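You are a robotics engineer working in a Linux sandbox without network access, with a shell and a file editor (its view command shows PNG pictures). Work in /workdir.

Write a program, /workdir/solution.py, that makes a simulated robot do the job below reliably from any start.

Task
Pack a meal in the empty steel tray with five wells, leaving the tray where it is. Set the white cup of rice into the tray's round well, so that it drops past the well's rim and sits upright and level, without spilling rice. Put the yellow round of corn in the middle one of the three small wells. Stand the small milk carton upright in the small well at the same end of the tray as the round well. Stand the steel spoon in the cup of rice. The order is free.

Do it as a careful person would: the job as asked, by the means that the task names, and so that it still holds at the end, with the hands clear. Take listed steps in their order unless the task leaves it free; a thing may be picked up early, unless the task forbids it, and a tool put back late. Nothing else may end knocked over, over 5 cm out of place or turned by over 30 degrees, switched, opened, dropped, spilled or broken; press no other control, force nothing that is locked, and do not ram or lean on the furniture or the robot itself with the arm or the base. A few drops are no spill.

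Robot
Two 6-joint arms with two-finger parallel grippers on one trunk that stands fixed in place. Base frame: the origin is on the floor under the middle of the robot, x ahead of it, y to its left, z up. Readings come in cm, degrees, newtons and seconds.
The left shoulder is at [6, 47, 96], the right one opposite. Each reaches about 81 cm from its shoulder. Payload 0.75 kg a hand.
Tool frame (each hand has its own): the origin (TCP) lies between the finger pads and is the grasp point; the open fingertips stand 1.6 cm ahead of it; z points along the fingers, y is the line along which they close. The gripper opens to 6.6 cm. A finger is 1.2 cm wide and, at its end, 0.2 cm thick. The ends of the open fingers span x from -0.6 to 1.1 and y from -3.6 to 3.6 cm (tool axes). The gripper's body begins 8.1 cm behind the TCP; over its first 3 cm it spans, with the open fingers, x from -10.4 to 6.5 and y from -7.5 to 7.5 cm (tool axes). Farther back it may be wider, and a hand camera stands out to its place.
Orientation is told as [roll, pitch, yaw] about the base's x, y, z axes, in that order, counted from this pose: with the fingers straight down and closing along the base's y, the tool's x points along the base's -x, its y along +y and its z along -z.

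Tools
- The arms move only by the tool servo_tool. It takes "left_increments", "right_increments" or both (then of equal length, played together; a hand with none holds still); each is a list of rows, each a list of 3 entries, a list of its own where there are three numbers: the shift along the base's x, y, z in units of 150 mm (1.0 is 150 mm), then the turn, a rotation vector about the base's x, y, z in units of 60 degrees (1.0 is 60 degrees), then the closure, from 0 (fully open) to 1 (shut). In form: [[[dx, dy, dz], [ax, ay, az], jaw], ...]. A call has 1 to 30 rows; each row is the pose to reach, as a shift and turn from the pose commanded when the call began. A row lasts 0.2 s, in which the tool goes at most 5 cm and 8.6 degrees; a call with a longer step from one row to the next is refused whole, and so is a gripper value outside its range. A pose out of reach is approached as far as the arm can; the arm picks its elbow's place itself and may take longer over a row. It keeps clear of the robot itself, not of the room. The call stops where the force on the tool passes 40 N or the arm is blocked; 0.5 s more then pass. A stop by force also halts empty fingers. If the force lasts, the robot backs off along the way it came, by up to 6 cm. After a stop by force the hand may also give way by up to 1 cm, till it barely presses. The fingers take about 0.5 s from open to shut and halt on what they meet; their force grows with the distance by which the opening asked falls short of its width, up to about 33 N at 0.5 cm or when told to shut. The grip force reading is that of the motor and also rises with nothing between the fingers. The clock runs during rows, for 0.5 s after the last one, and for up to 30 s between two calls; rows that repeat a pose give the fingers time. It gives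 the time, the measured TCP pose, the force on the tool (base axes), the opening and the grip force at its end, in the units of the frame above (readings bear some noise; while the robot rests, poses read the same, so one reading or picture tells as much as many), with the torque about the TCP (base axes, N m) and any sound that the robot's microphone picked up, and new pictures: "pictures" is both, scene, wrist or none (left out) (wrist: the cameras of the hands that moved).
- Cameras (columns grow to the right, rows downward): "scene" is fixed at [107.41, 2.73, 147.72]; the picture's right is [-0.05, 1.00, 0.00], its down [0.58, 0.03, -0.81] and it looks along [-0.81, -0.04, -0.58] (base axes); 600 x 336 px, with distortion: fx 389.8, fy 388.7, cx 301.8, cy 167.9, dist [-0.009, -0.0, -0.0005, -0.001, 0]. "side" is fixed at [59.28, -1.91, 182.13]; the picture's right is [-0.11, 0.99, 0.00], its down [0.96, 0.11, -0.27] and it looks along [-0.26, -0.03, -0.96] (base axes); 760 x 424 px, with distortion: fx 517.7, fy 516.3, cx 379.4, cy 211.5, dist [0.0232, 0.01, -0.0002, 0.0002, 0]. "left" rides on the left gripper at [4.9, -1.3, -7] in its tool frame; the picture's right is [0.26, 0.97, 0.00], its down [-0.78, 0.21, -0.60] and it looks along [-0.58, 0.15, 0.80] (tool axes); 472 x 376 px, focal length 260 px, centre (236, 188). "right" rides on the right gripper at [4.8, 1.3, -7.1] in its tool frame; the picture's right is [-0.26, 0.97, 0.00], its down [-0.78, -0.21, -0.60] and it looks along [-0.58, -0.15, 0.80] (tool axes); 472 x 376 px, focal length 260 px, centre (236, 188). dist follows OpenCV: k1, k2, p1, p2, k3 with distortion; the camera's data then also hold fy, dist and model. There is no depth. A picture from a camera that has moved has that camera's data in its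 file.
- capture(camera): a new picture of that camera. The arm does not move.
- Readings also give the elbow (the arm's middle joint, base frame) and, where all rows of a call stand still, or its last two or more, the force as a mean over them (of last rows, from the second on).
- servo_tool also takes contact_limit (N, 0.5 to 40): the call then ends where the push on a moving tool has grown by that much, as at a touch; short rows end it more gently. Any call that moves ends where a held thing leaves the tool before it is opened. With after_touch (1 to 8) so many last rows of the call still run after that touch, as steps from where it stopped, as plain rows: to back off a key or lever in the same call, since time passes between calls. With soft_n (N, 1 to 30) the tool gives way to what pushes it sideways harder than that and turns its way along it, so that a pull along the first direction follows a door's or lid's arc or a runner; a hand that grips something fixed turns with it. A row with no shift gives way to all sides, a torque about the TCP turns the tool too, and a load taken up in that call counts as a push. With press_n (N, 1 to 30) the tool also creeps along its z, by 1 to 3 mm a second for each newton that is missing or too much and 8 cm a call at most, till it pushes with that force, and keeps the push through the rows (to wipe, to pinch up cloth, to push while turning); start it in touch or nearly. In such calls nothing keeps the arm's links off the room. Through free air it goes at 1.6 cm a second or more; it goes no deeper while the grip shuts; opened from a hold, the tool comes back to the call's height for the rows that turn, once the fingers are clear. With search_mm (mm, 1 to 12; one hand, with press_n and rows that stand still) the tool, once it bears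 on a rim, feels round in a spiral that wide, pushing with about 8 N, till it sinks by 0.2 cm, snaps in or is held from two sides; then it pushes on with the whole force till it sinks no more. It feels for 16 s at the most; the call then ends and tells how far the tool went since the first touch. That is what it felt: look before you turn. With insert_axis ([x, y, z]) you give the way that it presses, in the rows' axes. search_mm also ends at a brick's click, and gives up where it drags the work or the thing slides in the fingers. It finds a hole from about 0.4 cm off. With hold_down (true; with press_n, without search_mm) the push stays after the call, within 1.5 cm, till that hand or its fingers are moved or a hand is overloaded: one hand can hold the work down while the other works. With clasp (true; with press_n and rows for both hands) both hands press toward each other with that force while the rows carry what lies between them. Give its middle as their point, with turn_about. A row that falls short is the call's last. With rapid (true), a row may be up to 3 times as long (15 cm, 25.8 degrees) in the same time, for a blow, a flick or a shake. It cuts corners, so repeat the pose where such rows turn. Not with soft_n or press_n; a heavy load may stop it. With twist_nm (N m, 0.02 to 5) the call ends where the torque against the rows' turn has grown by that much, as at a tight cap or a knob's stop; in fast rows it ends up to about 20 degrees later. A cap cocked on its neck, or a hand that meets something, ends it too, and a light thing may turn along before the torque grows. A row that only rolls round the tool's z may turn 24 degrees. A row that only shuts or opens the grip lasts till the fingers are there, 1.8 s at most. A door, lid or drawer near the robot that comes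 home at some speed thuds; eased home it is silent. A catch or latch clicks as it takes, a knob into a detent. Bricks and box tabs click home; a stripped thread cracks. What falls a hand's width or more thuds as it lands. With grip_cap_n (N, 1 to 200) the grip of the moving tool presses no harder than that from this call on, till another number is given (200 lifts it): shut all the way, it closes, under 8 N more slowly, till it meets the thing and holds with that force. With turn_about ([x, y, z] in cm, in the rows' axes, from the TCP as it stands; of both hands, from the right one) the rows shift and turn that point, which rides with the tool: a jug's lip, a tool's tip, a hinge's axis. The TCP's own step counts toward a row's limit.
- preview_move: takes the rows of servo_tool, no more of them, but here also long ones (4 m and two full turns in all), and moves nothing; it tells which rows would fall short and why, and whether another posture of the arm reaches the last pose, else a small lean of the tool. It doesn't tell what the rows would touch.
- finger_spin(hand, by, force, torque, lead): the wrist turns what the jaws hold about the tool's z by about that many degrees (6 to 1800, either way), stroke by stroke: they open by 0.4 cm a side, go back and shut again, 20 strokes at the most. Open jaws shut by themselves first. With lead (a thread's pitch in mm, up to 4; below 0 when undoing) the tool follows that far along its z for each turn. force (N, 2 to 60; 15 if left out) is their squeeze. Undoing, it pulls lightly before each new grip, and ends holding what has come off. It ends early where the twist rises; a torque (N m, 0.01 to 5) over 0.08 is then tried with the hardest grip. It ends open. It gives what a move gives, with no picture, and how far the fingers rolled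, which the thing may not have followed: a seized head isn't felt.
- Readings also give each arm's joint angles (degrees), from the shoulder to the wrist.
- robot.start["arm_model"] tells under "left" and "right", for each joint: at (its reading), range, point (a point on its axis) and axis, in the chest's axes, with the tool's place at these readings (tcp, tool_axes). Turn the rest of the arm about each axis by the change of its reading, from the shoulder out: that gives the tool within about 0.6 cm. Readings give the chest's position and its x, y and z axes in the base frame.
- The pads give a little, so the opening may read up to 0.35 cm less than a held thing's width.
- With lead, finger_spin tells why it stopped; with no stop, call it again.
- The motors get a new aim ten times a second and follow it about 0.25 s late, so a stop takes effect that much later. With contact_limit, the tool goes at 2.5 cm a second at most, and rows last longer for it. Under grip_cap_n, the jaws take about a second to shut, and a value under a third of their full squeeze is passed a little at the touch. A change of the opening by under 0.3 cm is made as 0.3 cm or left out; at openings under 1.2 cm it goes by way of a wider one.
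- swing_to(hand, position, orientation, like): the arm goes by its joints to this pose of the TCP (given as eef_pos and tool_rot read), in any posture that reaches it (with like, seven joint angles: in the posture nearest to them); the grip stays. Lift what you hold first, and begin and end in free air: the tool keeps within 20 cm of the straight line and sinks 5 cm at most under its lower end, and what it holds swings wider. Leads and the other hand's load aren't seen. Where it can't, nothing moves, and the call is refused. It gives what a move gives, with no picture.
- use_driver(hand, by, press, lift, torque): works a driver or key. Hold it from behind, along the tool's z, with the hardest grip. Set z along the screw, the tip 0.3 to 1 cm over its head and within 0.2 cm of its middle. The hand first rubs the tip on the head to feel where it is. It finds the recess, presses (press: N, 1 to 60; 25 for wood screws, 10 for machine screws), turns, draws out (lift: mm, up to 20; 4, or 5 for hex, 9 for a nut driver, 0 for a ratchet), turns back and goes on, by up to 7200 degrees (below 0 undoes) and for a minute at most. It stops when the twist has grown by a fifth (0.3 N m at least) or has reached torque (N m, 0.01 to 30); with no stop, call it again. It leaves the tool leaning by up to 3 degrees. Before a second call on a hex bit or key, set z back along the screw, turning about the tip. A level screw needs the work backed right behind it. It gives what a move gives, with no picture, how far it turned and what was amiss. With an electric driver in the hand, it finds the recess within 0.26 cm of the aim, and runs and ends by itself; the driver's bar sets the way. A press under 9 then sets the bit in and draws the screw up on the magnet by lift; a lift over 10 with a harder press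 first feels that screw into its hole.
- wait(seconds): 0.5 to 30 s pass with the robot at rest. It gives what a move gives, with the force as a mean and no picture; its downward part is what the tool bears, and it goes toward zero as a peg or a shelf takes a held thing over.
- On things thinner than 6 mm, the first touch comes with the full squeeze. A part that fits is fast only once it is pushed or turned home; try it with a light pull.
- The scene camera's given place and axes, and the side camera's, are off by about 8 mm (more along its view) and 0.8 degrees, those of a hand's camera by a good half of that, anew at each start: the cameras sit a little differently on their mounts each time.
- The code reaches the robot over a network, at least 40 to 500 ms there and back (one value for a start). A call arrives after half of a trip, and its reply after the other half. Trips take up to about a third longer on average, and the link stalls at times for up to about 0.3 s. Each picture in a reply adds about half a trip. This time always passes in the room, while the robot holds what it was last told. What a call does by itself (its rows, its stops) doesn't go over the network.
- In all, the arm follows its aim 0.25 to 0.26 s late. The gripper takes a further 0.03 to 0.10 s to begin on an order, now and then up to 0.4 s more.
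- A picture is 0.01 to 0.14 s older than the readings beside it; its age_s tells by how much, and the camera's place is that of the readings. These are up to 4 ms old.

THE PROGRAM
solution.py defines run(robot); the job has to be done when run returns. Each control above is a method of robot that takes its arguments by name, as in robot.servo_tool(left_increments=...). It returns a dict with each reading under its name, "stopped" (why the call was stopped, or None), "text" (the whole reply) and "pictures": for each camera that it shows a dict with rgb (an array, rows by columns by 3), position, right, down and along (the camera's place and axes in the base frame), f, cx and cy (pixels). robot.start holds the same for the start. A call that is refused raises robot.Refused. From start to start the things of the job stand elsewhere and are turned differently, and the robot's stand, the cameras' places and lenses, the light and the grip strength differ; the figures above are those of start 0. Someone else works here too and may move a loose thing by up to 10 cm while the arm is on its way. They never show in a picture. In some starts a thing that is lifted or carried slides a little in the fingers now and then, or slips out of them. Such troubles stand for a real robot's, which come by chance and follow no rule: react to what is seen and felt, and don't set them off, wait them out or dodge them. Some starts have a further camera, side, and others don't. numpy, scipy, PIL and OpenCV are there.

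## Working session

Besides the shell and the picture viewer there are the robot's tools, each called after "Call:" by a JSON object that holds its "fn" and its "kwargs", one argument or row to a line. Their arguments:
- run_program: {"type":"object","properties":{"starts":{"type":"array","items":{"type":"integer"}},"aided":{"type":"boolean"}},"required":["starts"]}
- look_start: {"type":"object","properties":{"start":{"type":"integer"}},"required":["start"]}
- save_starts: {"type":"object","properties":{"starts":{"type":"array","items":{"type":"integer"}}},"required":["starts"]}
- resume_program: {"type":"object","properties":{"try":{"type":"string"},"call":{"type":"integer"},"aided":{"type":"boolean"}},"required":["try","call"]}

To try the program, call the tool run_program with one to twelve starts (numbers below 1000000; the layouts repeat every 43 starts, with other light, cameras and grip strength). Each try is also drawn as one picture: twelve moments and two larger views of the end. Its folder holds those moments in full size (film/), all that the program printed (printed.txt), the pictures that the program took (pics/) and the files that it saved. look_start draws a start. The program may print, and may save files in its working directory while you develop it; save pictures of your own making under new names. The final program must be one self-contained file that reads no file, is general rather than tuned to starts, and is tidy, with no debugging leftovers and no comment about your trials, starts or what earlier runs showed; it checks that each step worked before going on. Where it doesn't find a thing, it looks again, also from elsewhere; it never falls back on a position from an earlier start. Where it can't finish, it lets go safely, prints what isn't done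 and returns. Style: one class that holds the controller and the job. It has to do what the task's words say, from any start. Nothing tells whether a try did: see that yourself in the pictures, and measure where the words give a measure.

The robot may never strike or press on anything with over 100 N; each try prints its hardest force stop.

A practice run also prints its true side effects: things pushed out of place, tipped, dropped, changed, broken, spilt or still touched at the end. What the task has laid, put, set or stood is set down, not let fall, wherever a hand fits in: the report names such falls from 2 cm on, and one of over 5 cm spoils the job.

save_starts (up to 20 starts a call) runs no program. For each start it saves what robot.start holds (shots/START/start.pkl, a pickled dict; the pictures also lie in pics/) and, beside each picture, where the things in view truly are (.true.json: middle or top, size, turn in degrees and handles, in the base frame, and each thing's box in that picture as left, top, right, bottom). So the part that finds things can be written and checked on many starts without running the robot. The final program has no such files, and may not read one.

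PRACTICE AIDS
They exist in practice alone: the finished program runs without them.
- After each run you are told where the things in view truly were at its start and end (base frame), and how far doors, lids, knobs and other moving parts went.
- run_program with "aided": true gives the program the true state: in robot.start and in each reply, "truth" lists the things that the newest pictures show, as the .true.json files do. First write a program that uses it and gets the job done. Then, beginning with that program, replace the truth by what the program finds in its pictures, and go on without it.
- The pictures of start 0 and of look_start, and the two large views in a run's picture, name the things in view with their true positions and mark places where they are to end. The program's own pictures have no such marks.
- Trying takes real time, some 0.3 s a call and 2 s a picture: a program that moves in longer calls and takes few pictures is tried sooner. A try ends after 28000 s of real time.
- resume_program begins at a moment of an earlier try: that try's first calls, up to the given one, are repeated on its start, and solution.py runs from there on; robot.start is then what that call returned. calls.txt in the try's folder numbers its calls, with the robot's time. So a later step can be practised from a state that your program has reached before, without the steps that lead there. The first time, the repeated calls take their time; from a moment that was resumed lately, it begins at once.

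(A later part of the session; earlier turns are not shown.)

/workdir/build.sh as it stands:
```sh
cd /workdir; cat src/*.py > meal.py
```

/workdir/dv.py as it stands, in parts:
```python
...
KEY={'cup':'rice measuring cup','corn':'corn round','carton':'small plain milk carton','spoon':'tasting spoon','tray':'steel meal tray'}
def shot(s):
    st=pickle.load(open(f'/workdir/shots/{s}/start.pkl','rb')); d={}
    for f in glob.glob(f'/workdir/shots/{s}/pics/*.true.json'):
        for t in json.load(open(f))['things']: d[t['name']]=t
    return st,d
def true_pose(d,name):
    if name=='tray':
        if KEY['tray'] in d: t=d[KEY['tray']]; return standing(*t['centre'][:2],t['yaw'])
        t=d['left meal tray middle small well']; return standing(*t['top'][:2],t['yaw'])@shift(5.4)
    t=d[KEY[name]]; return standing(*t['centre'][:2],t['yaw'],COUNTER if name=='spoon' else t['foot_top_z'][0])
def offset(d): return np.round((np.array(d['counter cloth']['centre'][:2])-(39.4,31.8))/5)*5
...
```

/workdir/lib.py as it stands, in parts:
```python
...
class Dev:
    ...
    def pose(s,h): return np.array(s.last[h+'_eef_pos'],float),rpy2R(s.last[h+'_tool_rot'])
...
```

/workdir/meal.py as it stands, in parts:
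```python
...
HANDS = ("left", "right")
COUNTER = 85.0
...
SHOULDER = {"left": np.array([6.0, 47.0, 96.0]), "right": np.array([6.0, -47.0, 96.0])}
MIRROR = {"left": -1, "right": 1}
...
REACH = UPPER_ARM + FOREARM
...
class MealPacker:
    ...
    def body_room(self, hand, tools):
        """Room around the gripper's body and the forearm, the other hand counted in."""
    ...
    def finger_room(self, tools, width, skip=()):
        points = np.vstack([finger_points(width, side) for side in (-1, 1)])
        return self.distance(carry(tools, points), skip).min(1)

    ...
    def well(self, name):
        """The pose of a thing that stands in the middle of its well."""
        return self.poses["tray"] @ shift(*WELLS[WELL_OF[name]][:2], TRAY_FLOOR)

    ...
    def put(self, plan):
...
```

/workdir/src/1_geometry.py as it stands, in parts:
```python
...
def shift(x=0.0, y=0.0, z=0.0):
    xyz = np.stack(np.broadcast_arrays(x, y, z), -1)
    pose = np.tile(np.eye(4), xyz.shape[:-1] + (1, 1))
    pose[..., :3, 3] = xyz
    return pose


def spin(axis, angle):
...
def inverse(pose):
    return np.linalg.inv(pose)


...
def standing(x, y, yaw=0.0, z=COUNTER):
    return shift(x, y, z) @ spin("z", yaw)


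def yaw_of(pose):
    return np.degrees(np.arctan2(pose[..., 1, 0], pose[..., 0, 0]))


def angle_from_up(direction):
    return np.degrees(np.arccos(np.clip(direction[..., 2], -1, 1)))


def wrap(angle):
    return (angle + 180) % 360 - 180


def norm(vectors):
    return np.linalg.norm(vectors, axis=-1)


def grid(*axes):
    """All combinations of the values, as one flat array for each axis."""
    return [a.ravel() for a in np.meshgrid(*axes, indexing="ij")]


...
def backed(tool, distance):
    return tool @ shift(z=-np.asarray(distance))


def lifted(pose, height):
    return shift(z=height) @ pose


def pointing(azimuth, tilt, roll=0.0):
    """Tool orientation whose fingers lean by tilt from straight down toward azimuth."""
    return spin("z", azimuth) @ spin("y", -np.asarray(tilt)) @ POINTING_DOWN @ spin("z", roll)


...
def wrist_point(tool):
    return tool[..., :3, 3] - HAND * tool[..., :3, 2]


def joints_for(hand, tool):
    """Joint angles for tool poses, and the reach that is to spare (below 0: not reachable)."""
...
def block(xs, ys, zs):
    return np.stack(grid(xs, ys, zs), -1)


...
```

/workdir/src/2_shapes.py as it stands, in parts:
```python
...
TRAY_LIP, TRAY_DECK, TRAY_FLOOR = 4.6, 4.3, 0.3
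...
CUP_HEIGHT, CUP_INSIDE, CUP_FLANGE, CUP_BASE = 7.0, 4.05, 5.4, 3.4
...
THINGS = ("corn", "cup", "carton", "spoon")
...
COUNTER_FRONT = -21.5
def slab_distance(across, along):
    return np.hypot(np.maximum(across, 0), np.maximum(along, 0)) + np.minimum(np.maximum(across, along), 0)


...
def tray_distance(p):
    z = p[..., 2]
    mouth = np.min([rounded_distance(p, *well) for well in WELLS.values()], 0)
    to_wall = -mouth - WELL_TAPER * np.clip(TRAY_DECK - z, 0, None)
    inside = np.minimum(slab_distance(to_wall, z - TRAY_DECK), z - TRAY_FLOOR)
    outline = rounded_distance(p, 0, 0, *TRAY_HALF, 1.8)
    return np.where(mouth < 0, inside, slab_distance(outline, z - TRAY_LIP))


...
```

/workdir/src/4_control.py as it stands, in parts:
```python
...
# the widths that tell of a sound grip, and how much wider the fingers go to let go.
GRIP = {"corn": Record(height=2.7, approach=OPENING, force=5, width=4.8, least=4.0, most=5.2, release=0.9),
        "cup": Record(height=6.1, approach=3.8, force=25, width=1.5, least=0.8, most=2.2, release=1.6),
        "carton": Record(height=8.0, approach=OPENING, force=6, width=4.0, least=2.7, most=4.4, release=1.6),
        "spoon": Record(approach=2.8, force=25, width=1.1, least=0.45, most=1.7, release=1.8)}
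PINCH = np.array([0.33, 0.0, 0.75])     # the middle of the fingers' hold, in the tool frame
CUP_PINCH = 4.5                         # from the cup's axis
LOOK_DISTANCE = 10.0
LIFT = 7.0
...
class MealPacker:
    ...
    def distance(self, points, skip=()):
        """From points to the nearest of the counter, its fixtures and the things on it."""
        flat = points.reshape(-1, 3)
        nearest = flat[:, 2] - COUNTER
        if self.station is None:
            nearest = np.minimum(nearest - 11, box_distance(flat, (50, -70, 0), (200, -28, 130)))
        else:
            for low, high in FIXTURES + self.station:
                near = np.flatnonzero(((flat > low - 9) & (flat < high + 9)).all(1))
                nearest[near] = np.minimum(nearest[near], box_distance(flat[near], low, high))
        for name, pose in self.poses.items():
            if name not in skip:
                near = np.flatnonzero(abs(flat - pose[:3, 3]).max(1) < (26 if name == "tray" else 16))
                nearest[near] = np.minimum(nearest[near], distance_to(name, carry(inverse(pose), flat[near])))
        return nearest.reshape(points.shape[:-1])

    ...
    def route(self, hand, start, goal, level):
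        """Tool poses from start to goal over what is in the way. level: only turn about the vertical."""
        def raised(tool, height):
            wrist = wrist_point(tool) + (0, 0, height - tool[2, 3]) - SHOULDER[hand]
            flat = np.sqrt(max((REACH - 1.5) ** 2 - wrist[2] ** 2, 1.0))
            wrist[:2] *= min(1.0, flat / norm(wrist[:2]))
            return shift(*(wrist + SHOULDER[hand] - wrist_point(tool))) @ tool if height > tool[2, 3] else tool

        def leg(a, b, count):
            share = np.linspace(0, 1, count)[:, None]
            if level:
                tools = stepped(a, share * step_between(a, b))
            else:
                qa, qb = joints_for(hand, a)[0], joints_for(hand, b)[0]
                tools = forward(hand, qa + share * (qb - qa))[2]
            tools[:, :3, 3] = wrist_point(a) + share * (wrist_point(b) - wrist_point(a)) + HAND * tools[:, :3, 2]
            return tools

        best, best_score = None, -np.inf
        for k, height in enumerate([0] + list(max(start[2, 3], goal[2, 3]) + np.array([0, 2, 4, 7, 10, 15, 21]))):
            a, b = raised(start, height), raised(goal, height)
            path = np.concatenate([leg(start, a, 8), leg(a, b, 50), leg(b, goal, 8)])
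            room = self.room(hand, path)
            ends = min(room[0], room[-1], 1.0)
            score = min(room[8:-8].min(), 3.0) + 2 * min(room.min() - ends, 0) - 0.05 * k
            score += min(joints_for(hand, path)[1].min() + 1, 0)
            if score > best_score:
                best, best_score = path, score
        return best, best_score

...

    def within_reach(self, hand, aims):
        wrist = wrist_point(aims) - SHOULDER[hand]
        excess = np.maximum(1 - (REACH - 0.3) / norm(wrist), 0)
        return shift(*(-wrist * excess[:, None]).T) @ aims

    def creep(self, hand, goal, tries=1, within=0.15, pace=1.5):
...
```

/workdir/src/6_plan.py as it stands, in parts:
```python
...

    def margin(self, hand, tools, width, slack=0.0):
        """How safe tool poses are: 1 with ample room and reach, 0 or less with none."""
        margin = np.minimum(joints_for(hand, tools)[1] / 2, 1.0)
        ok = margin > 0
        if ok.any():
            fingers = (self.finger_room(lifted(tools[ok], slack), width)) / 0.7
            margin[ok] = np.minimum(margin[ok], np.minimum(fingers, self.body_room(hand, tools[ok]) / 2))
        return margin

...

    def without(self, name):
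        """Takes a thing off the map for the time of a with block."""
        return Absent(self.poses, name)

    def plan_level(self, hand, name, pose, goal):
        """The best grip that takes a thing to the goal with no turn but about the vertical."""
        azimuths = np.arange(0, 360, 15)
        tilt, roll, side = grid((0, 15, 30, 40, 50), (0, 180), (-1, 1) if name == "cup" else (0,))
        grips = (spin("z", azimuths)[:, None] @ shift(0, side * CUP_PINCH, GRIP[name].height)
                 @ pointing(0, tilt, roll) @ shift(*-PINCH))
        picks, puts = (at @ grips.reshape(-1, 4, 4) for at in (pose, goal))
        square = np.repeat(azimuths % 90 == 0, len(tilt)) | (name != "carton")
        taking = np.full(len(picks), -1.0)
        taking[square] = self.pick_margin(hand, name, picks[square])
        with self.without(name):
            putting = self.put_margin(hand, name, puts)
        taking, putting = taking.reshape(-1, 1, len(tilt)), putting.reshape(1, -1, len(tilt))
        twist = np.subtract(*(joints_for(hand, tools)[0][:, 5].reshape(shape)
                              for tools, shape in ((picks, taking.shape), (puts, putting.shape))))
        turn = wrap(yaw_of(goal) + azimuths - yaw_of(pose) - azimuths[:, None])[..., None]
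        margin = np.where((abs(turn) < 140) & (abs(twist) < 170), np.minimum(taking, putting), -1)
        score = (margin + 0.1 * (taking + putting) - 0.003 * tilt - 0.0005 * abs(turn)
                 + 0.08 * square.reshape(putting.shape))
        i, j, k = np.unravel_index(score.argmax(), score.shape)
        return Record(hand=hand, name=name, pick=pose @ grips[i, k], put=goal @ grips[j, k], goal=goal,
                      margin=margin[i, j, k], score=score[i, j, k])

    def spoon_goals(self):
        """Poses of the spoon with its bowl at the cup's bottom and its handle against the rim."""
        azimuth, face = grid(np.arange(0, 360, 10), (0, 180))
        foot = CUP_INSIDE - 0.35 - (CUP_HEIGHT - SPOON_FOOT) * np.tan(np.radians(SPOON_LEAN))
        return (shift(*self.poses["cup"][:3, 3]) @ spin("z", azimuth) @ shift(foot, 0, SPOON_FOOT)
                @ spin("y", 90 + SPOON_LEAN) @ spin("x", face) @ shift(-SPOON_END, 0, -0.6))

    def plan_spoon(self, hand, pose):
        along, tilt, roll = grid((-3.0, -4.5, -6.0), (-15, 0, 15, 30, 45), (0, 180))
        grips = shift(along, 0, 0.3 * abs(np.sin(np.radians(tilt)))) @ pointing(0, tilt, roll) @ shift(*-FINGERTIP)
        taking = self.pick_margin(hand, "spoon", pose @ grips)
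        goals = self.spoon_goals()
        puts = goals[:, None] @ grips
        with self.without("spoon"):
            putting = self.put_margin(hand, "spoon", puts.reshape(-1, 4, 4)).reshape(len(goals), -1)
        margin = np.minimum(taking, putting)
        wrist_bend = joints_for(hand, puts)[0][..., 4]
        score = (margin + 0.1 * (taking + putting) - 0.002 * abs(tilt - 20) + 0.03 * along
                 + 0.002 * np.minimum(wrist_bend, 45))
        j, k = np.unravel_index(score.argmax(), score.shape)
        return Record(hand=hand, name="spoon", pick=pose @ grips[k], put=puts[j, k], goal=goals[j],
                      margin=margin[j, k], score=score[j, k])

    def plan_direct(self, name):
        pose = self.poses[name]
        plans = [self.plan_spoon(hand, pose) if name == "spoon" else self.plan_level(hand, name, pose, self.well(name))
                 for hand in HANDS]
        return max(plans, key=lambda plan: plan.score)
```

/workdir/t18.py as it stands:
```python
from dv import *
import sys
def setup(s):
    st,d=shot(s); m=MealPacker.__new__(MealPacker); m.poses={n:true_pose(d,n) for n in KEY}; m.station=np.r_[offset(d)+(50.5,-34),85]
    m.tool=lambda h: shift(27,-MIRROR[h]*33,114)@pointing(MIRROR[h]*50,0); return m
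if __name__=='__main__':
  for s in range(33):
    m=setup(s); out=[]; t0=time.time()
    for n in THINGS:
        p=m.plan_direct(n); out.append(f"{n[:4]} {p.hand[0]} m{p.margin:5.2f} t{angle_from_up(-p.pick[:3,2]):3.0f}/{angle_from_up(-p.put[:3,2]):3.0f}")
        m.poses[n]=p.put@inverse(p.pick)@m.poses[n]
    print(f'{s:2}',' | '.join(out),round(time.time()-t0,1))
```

```bash
cd /workdir; cat > t19.py <<'E'
from t18 import *
for s,n,h in ((3,'cup','right'),(10,'cup','right'),(20,'cup','left'),(20,'cup','right'),(20,'carton','right'),(24,'carton','right'),(24,'cup','right'),(30,'cup','left'),(10,'corn','right'),(3,'corn','left'),(25,'corn','right'),(22,'corn','right')):
    m=setup(s); pose=m.poses.pop(n); goal=m.well(n)
    print(s,n,h,'dist',norm(goal[:2,3]-SHOULDER[h][:2]).round(1),'pick dist',norm(pose[:2,3]-SHOULDER[h][:2]).round(1),end=': ')
    for t in (30,40,45,50,55,60):
        az,roll,side=grid(np.arange(0,360,5),(0,180),(-1,1) if n=='cup' else (0,))
        T=goal@spin('z',az)@shift(0,side*CUP_PINCH,GRIP[n].height+(1.0 if n=='corn' else 0))@pointing(0,t,roll)@shift(*-PINCH)
        sp=joints_for(h,lifted(T,4.5))[1]; b=m.body_room(h,T); f=m.finger_room(T,GRIP[n].width+GRIP[n].release)
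        k=np.minimum(np.minimum(sp/1.5,b/1.5),f/.5).argmax(); print(f'[{t}: {sp[k]:.1f} {b[k]:.1f} {f[k]:.1f}]',end=' ')
    print()
E
python t19.py
```

```text
3 cup right dist 73.9 pick dist 39.7: [30: -4.6 8.0 0.9] [40: -1.4 5.9 0.9] [45: 0.2 3.8 0.9] [50: 1.6 3.2 0.9] [55: 2.8 3.7 1.0] [60: 3.2 2.6 1.3] 
10 cup right dist 72.0 pick dist 33.7: [30: -2.8 6.1 1.2] [40: 0.4 3.4 0.9] [45: 2.0 2.3 0.9] [50: 2.7 2.5 1.2] [55: 2.5 2.2 0.9] [60: 2.9 2.4 0.9] 
20 cup left dist 72.0 pick dist 75.8: [30: -2.8 6.1 0.9] [40: 0.5 3.4 0.9] [45: 2.0 2.3 0.9] [50: 2.9 2.8 0.9] [55: 3.9 2.8 0.9] [60: 2.9 2.4 0.9] 
20 cup right dist 77.2 pick dist 43.2: [30: -7.8 6.1 1.2] [40: -4.6 3.4 1.2] [45: -3.1 2.2 0.9] [50: -1.7 1.0 0.9] [55: -0.4 0.1 1.0] [60: 0.4 0.3 0.9] 
20 carton right dist 69.0 pick dist 72.6: [30: -1.4 7.6 3.7] [40: 1.7 5.5 3.4] [45: 3.1 5.0 3.5] [50: 4.5 4.8 3.4] [55: 5.1 4.8 3.4] [60: 4.8 4.9 3.4] 
24 carton right dist 59.2 pick dist 71.0: [30: 7.2 7.8 3.7] [40: 8.5 7.9 3.4] [45: 7.9 7.7 3.4] [50: 8.6 6.5 3.4] [55: 6.9 5.7 3.4] [60: 9.1 5.1 3.4] 
24 cup right dist 67.2 pick dist 39.1: [30: 1.8 6.1 0.9] [40: 3.7 6.8 1.2] [45: 4.1 6.1 1.3] [50: 4.2 5.3 1.3] [55: 6.1 3.9 1.3] [60: 4.2 3.7 1.3] 
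30 cup left dist 63.3 pick dist 76.0: [30: 3.9 4.9 1.2] [40: 6.0 4.0 1.2] [45: 7.8 4.9 1.3] [50: 8.4 4.8 1.3] [55: 8.9 3.9 1.3] [60: 8.4 3.2 1.3] 
10 corn right dist 59.1 pick dist 77.8: [30: 8.6 3.1 0.5] [40: 5.8 1.2 0.2] [45: 0.4 0.7 0.1] [50: 0.6 0.4 0.0] [55: 0.6 0.0 -0.2] [60: 0.8 -1.1 -0.1] 
3 corn left dist 72.5 pick dist 44.4: [30: -3.5 4.1 0.3] [40: -0.7 1.0 0.0] [45: 0.7 0.6 -0.0] [50: 2.3 0.2 0.0] [55: 3.4 -0.0 -0.2] [60: -1.0 -1.6 -0.1] 
25 corn right dist 65.1 pick dist 73.8: [30: 3.0 3.1 0.5] [40: 2.0 2.3 0.2] [45: 0.9 0.6 -0.0] [50: 2.3 0.2 0.0] [55: 0.1 -0.0 -0.2] [60: 2.9 -0.9 -0.7] 
22 corn right dist 66.7 pick dist 76.0: [30: 1.3 3.5 0.4] [40: 2.8 1.8 0.2] [45: 5.5 0.7 0.1] [50: 4.2 0.4 0.0] [55: 3.0 0.0 -0.2] [60: 2.0 -1.1 -0.1] 
```

```bash
cd /workdir; python - <<'E'
s=open('src/6_plan.py').read()
a=s.index('    def margin('); b=s.index('    def without(')
s=s[:a]+'''    def margin(self, hand, ways, width, slack=0.0):
        """How safe the ways (arrays of tool poses) are: 1 with ample room and reach, 0 or less with none."""
        margin = np.ones(len(ways[0]))
        for tools in ways:
            margin = np.minimum(margin, joints_for(hand, tools)[1] / 1.5)
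        for tools in ways:
            ok = margin > 0
            if ok.any():
                fingers = self.finger_room(lifted(tools[ok], slack), width)
                room = np.minimum((fingers + 0.1) / 0.7, self.body_room(hand, tools[ok]) / 1.8)
                margin[ok] = np.minimum(margin[ok], room)
        return margin

    def above(self, hand, tools, height=LIFT):
        """Poses above these, drawn in toward the shoulder where the arm is too short for them."""
        return self.within_reach(hand, lifted(tools, height), 1.9)

    def pick_margin(self, hand, name, tools):
        """The margin for coming down the fingers' line to a grip, and for lifting from it."""
        ways = [backed(tools, d) for d in (0, 2, 5, LOOK_DISTANCE)] + [lifted(tools, 3), self.above(hand, tools)]
        return self.margin(hand, ways, GRIP[name].approach, 0.8 * (name == "spoon"))

    def put_margin(self, hand, name, tools):
        ways = [lifted(tools, h) for h in (0, 2, 4)] + [self.above(hand, tools)]
        with self.without(name):
            return self.margin(hand, ways, GRIP[name].width + GRIP[name].release)

'''+s[b:]
a=s.index('    def plan_level('); b=s.index('    def spoon_goals(')
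s=s[:a]+'''    def plan_level(self, hand, name, pose, goal):
        """The best grip that takes a thing to the goal with no turn but about the vertical."""
        azimuths = np.arange(0, 360, 15)
        # The corn lies deep in its well: where the hand doesn't fit, it is held higher or let go a little early.
        tilt, roll, side, higher, early = grid((0, 15, 25, 35, 40, 45, 50, 55), (0, 180),
                                               (-1, 1) if name == "cup" else (0,),
                                               (0, 0.4) if name == "corn" else (0,),
                                               (0, 0.6, 1.2) if name == "corn" else (0,))
        grips = (spin("z", azimuths)[:, None] @ shift(0, side * CUP_PINCH, GRIP[name].height + higher)
                 @ pointing(0, tilt, roll) @ shift(*-PINCH))
        picks, puts = pose @ grips, lifted(goal @ grips, early)
        square = (azimuths % 90 == 0) | (name != "carton")
        taking = np.full(grips.shape[:2], -1.0)
        taking[square] = self.pick_margin(hand, name, picks[square].reshape(-1, 4, 4)).reshape(-1, len(tilt))
        taking = taking[:, None]
        putting = self.put_margin(hand, name, puts.reshape(-1, 4, 4)).reshape(-1, len(tilt))
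        twist = joints_for(hand, picks)[0][:, None, :, 5] - joints_for(hand, puts)[0][..., 5]
        turn = wrap(yaw_of(goal) + azimuths - yaw_of(pose) - azimuths[:, None])[..., None]
        margin = np.where((abs(turn) < 140) & (abs(twist) < 170), np.minimum(taking, putting), -1)
        score = (margin + 0.1 * (taking + putting) - 0.003 * tilt - 0.0005 * abs(turn)
                 + 0.08 * square[:, None] - 0.25 * higher - 0.3 * early)
        i, j, k = np.unravel_index(score.argmax(), score.shape)
        return Record(hand=hand, name=name, pick=picks[i, k], put=puts[j, k], early=early[k], relay=None,
                      margin=margin[i, j, k], score=score[i, j, k])

'''+s[b:]
s=s.replace('''        with self.without("spoon"):
            putting = self.put_margin''','''        putting = self.put_margin''')
s=s.replace('''put=puts[j, k], goal=goals[j],
''','''put=puts[j, k], early=0, relay=None,
''')
s+='''    def plan_relay(self, name):
        """Sets a thing down on a free spot of the counter, from which it goes into its well more safely."""
        pose = self.poses[name]
        spots = self.station + block(COUNTER_FRONT + np.arange(7, 34, 2), np.arange(6, 53, 2), [0])
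        with self.without(name):
            free = self.distance(spots + (0, 0, 1), ("counter",)) - (CUP_FLANGE if name == "cup" else 3)
            far = np.max([norm(spots - SHOULDER[hand]) for hand in HANDS], 0)
            merit = np.where(free > 1.5, np.minimum(free, 7) - 0.4 * np.maximum(far - 64, 0), -np.inf)
        best = None
        for _ in range(6):
            k = merit.argmax()
            if np.isinf(merit[k]):
                break
            merit[norm(spots - spots[k]) < 5] = -np.inf
            spot = standing(*spots[k, :2])
            first = max((self.plan_level(hand, name, pose, spot) for hand in HANDS), key=lambda plan: plan.score)
            with self.without(name):
                self.poses[name] = first.put @ inverse(first.pick) @ pose
                second = self.plan_direct(name)
            first.relay, first.margin = spot, min(first.margin, second.margin)
            first.score = min(first.score, second.score) - 0.3
            if best is None or first.score > best.score:
                best = first
            if first.margin > 0.9:
                break
        return best

    def choose_plan(self, names):
        """The plan for the first of these things that can be moved safely, else the safest of all."""
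        plans = []
        for name in names:
            options = [self.plan_direct(name)]
            if options[0].score < 0.55 and name != "spoon":
                options.append(self.plan_relay(name))
            plans.append(max(filter(None, options), key=lambda plan: plan.score))
            if plans[-1].margin > 0.35:
                break
        return max(plans, key=lambda plan: plan.margin)

'''
open('src/6_plan.py','w').write(s)
s=open('src/4_control.py').read()
s=s.replace('''    def within_reach(self, hand, aims):
        wrist = wrist_point(aims) - SHOULDER[hand]
        excess = np.maximum(1 - (REACH - 0.3) / norm(wrist), 0)
        return shift(*(-wrist * excess[:, None]).T) @ aims
''','''    def within_reach(self, hand, tools, spare=0.3):
        """Draws tool poses in, at their own height, till the arm has this much reach to spare."""
        x, y, z = np.moveaxis(wrist_point(tools) - SHOULDER[hand], -1, 0)
        excess = np.maximum(1 - np.sqrt(np.maximum((REACH - spare) ** 2 - z * z, 1)) / np.hypot(x, y), 0)
        return shift(-x * excess, -y * excess) @ tools
''')
a=s.index('        def raised('); b=s.index('        def leg(')
s=s[:a]+s[b:]
s=s.replace('''a, b = raised(start, height), raised(goal, height)''','''a, b = (self.above(hand, end, height - end[2, 3]) if height > end[2, 3] else end for end in (start, goal))''')
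s=s.replace('''        nearest = flat[:, 2] - COUNTER
''','''        nearest = np.full(len(flat), 99.0) if "counter" in skip else flat[:, 2] - COUNTER
''')
s=s.replace("most=5.2, release=0.9","most=5.2, release=0.7")
open('src/4_control.py','w').write(s)
s=open('src/2_shapes.py').read()
s=s.replace("slab_distance(outline, z - TRAY_LIP))","slab_distance(outline, z - np.where(outline > -0.8, TRAY_LIP, TRAY_DECK)))")
open('src/2_shapes.py','w').write(s)
E
sh build.sh; cat > t18.py <<'E'
from dv import *
import sys
PARK=lambda h: shift(27,-MIRROR[h]*33,114)@pointing(MIRROR[h]*50,0)
def setup(s):
    st,d=shot(s); m=MealPacker.__new__(MealPacker); m.poses={n:true_pose(d,n) for n in KEY}; m.station=np.r_[offset(d)+(50.5,-34),85]
    m.tool=PARK; m.held={}; m.width=lambda h:6.6; return m
if __name__=='__main__':
  for s in map(int,sys.argv[1:]) if sys.argv[1:] else range(33):
    m=setup(s); out=[]; t0=time.time(); todo=list(THINGS)
    while todo and len(out)<8:
        p=m.choose_plan([n for n in todo if n!='spoon'] or todo); n=p.name; h=p.hand
        r1=m.route(h,PARK(h),backed(p.pick,LOOK_DISTANCE),False)[1]
        m.held={h:(n,inverse(p.pick)@m.poses.pop(n))}; m.width=lambda h:GRIP[n].width
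        r2=m.route(h,m.above(h,p.pick),m.above(h,p.put),n!='spoon')[1]
        m.poses[n]=lifted(p.put@m.held.pop(h)[1],-p.early); m.width=lambda h:6.6
        out.append(f"{n[:4]}{'*' if p.relay is not None else ' '}{h[0]} m{p.margin:4.2f} t{angle_from_up(-p.put[:3,2]):2.0f} e{p.early:.1f} r{min(r1,r2):.1f}")
        if p.relay is None: todo.remove(n)
    print(f'{s:2}','|'.join(out),round(time.time()-t0))
E
python t18.py
```

```text
 0 corn l m1.00 t35 e1.2 r2.8|cup r m1.00 t15 e0.0 r2.9|cart l m1.00 t25 e0.0 r2.9|spoo l m1.00 t93 e0.0 r2.8 2
 1 corn l m1.00 t15 e0.6 r3.0|cup r m1.00 t 0 e0.0 r2.9|cart l m1.00 t 0 e0.0 r2.9|spoo r m1.00 t42 e0.0 r2.9 3
 2 corn l m1.00 t35 e1.2 r3.0|cup r m1.00 t35 e0.0 r2.9|cart r m1.00 t25 e0.0 r2.9|spoo l m1.00 t78 e0.0 r2.8 2
 3 corn l m0.50 t45 e0.6 r2.9|cup*r m1.00 t 0 e0.0 r3.0|cup l m1.00 t35 e0.0 r2.9|cart l m1.00 t45 e0.0 r2.9|spoo r m1.00 t93 e0.0 r2.9 21
 4 corn l m1.00 t40 e1.2 r3.0|cup r m1.00 t 0 e0.0 r2.9|cart r m1.00 t25 e0.0 r2.9|spoo r m1.00 t42 e0.0 r2.9 3
 5 corn*l m0.99 t15 e0.0 r2.8|corn r m1.00 t35 e1.2 r2.9|cup r m1.00 t 0 e0.0 r2.8|cart r m1.00 t35 e0.0 r2.9|spoo r m1.00 t57 e0.0 r2.9 5
 6 corn l m0.94 t35 e1.2 r3.0|cup r m0.71 t40 e0.0 r2.9|cart l m1.00 t45 e0.0 r2.9|spoo r m1.00 t78 e0.0 r2.8 2
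 7 corn l m1.00 t35 e1.2 r3.0|cup r m1.00 t25 e0.0 r2.9|cart l m1.00 t25 e0.0 r2.9|spoo r m1.00 t57 e0.0 r2.9 3
 8 corn l m0.90 t45 e1.2 r2.9|cup r m1.00 t 0 e0.0 r2.9|cart r m1.00 t25 e0.0 r2.9|spoo r m1.00 t57 e0.0 r2.9 2
 9 corn l m1.00 t25 e0.6 r3.0|cup r m1.00 t25 e0.0 r2.9|cart l m1.00 t15 e0.0 r2.9|spoo l m1.00 t72 e0.0 r2.9 3
10 corn*l m0.94 t25 e0.0 r3.0|corn r m0.94 t45 e1.2 r3.0|cart r m1.00 t40 e0.0 r2.9|cup r m0.35 t40 e0.0 r2.8|spoo r m0.81 t93 e0.0 r2.9 19
11 corn l m1.00 t15 e0.6 r3.0|cup r m1.00 t 0 e0.0 r2.9|cart l m1.00 t 0 e0.0 r2.9|spoo r m0.98 t57 e0.0 r2.9 3
12 corn l m1.00 t25 e0.6 r3.0|cup r m1.00 t25 e0.0 r2.9|cart l m1.00 t15 e0.0 r2.9|spoo r m1.00 t78 e0.0 r2.8 2
13 corn l m0.99 t40 e1.2 r3.0|cup r m1.00 t 0 e0.0 r2.9|cart l m1.00 t25 e0.0 r2.9|spoo r m1.00 t57 e0.0 r2.9 3
14 corn l m1.00 t25 e0.6 r3.0|cup r m1.00 t 0 e0.0 r2.9|cart l m1.00 t15 e0.0 r2.9|spoo r m1.00 t57 e0.0 r2.9 3
15 corn*l m0.94 t45 e0.0 r3.0|corn r m0.94 t35 e1.2 r3.0|cup r m1.00 t15 e0.0 r2.9|cart r m1.00 t25 e0.0 r2.9|spoo r m1.00 t72 e0.0 r2.9 4
16 corn l m1.00 t40 e1.2 r3.0|cup r m1.00 t 0 e0.0 r2.9|cart l m1.00 t35 e0.0 r2.9|spoo r m1.00 t57 e0.0 r2.9 3
17 corn*l m1.00 t 0 e0.0 r3.0|corn r m1.00 t25 e0.6 r3.0|cup r m1.00 t35 e0.0 r2.9|cart r m1.00 t50 e0.0 r2.9|spoo r m1.00 t78 e0.0 r2.8 11
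18 corn*l m1.00 t 0 e0.0 r2.8|corn r m1.00 t40 e1.2 r3.0|cup r m1.00 t 0 e0.0 r2.9|cart l m1.00 t35 e0.0 r2.9|spoo l m1.00 t93 e0.0 r2.8 7
19 corn l m1.00 t40 e1.2 r3.0|cup l m0.71 t40 e0.0 r2.9|cart l m1.00 t35 e0.0 r2.9|spoo r m1.00 t78 e0.0 r2.9 3
20 corn l m1.00 t35 e1.2 r3.0|cup*r m0.39 t 0 e0.0 r3.0|cup l m0.39 t40 e0.0 r2.9|cart*l m1.00 t35 e0.0 r2.9|cart r m1.00 t50 e0.0 r2.9|spoo r m1.00 t78 e0.0 r2.9 15
21 corn l m1.00 t15 e0.6 r3.0|cup r m1.00 t35 e0.0 r2.9|cart l m1.00 t40 e0.0 r2.9|spoo l m1.00 t78 e0.0 r2.9 3
22 corn*l m0.94 t25 e0.0 r2.8|corn r m0.94 t35 e1.2 r3.0|cup r m1.00 t25 e0.0 r2.9|cart r m0.98 t55 e0.0 r2.9|spoo r m1.00 t57 e0.0 r2.9 7
23 corn l m1.00 t35 e1.2 r3.0|cup r m1.00 t 0 e0.0 r2.9|cart l m1.00 t25 e0.0 r2.9|spoo r m1.00 t57 e0.0 r2.9 3
24 corn l m1.00 t40 e1.2 r3.0|cup r m1.00 t35 e0.0 r2.9|cart r m1.00 t55 e0.0 r2.8|spoo r m1.00 t57 e0.0 r2.9 2
25 corn r m0.86 t50 e1.2 r3.0|cup r m1.00 t 0 e0.0 r2.9|cart r m1.00 t15 e0.0 r2.9|spoo r m1.00 t57 e0.0 r2.9 5
26 corn l m0.83 t45 e1.2 r3.0|cup r m1.00 t 0 e0.0 r2.9|cart l m1.00 t40 e0.0 r2.9|spoo r m1.00 t57 e0.0 r2.9 21
27 corn l m1.00 t 0 e0.0 r2.9|cup r m1.00 t25 e0.0 r2.9|cart l m1.00 t 0 e0.0 r2.9|spoo r m1.00 t57 e0.0 r2.9 3
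28 corn l m1.00 t40 e1.2 r3.0|cup r m1.00 t25 e0.0 r2.9|cart l m1.00 t35 e0.0 r2.9|spoo l m1.00 t93 e0.0 r2.8 2
29 corn l m1.00 t40 e1.2 r3.0|cup*r m0.98 t 0 e0.0 r3.0|cup l m0.98 t35 e0.0 r2.9|cart l m1.00 t35 e0.0 r2.9|spoo l m1.00 t57 e0.0 r2.9 4
30 corn l m1.00 t25 e0.6 r2.9|cup*r m1.00 t 0 e0.0 r3.0|cup l m1.00 t35 e0.0 r2.9|cart l m1.00 t45 e0.0 r2.9|spoo l m1.00 t57 e0.0 r2.9 4
31 corn l m0.94 t35 e1.2 r3.0|cup r m1.00 t 0 e0.0 r2.9|cart l m1.00 t15 e0.0 r2.9|spoo l m1.00 t93 e0.0 r2.8 3
32 corn l m1.00 t35 e1.2 r2.8|cup r m1.00 t25 e0.0 r2.9|cart r m1.00 t35 e0.0 r2.9|spoo r m1.00 t57 e0.0 r2.8 2
```

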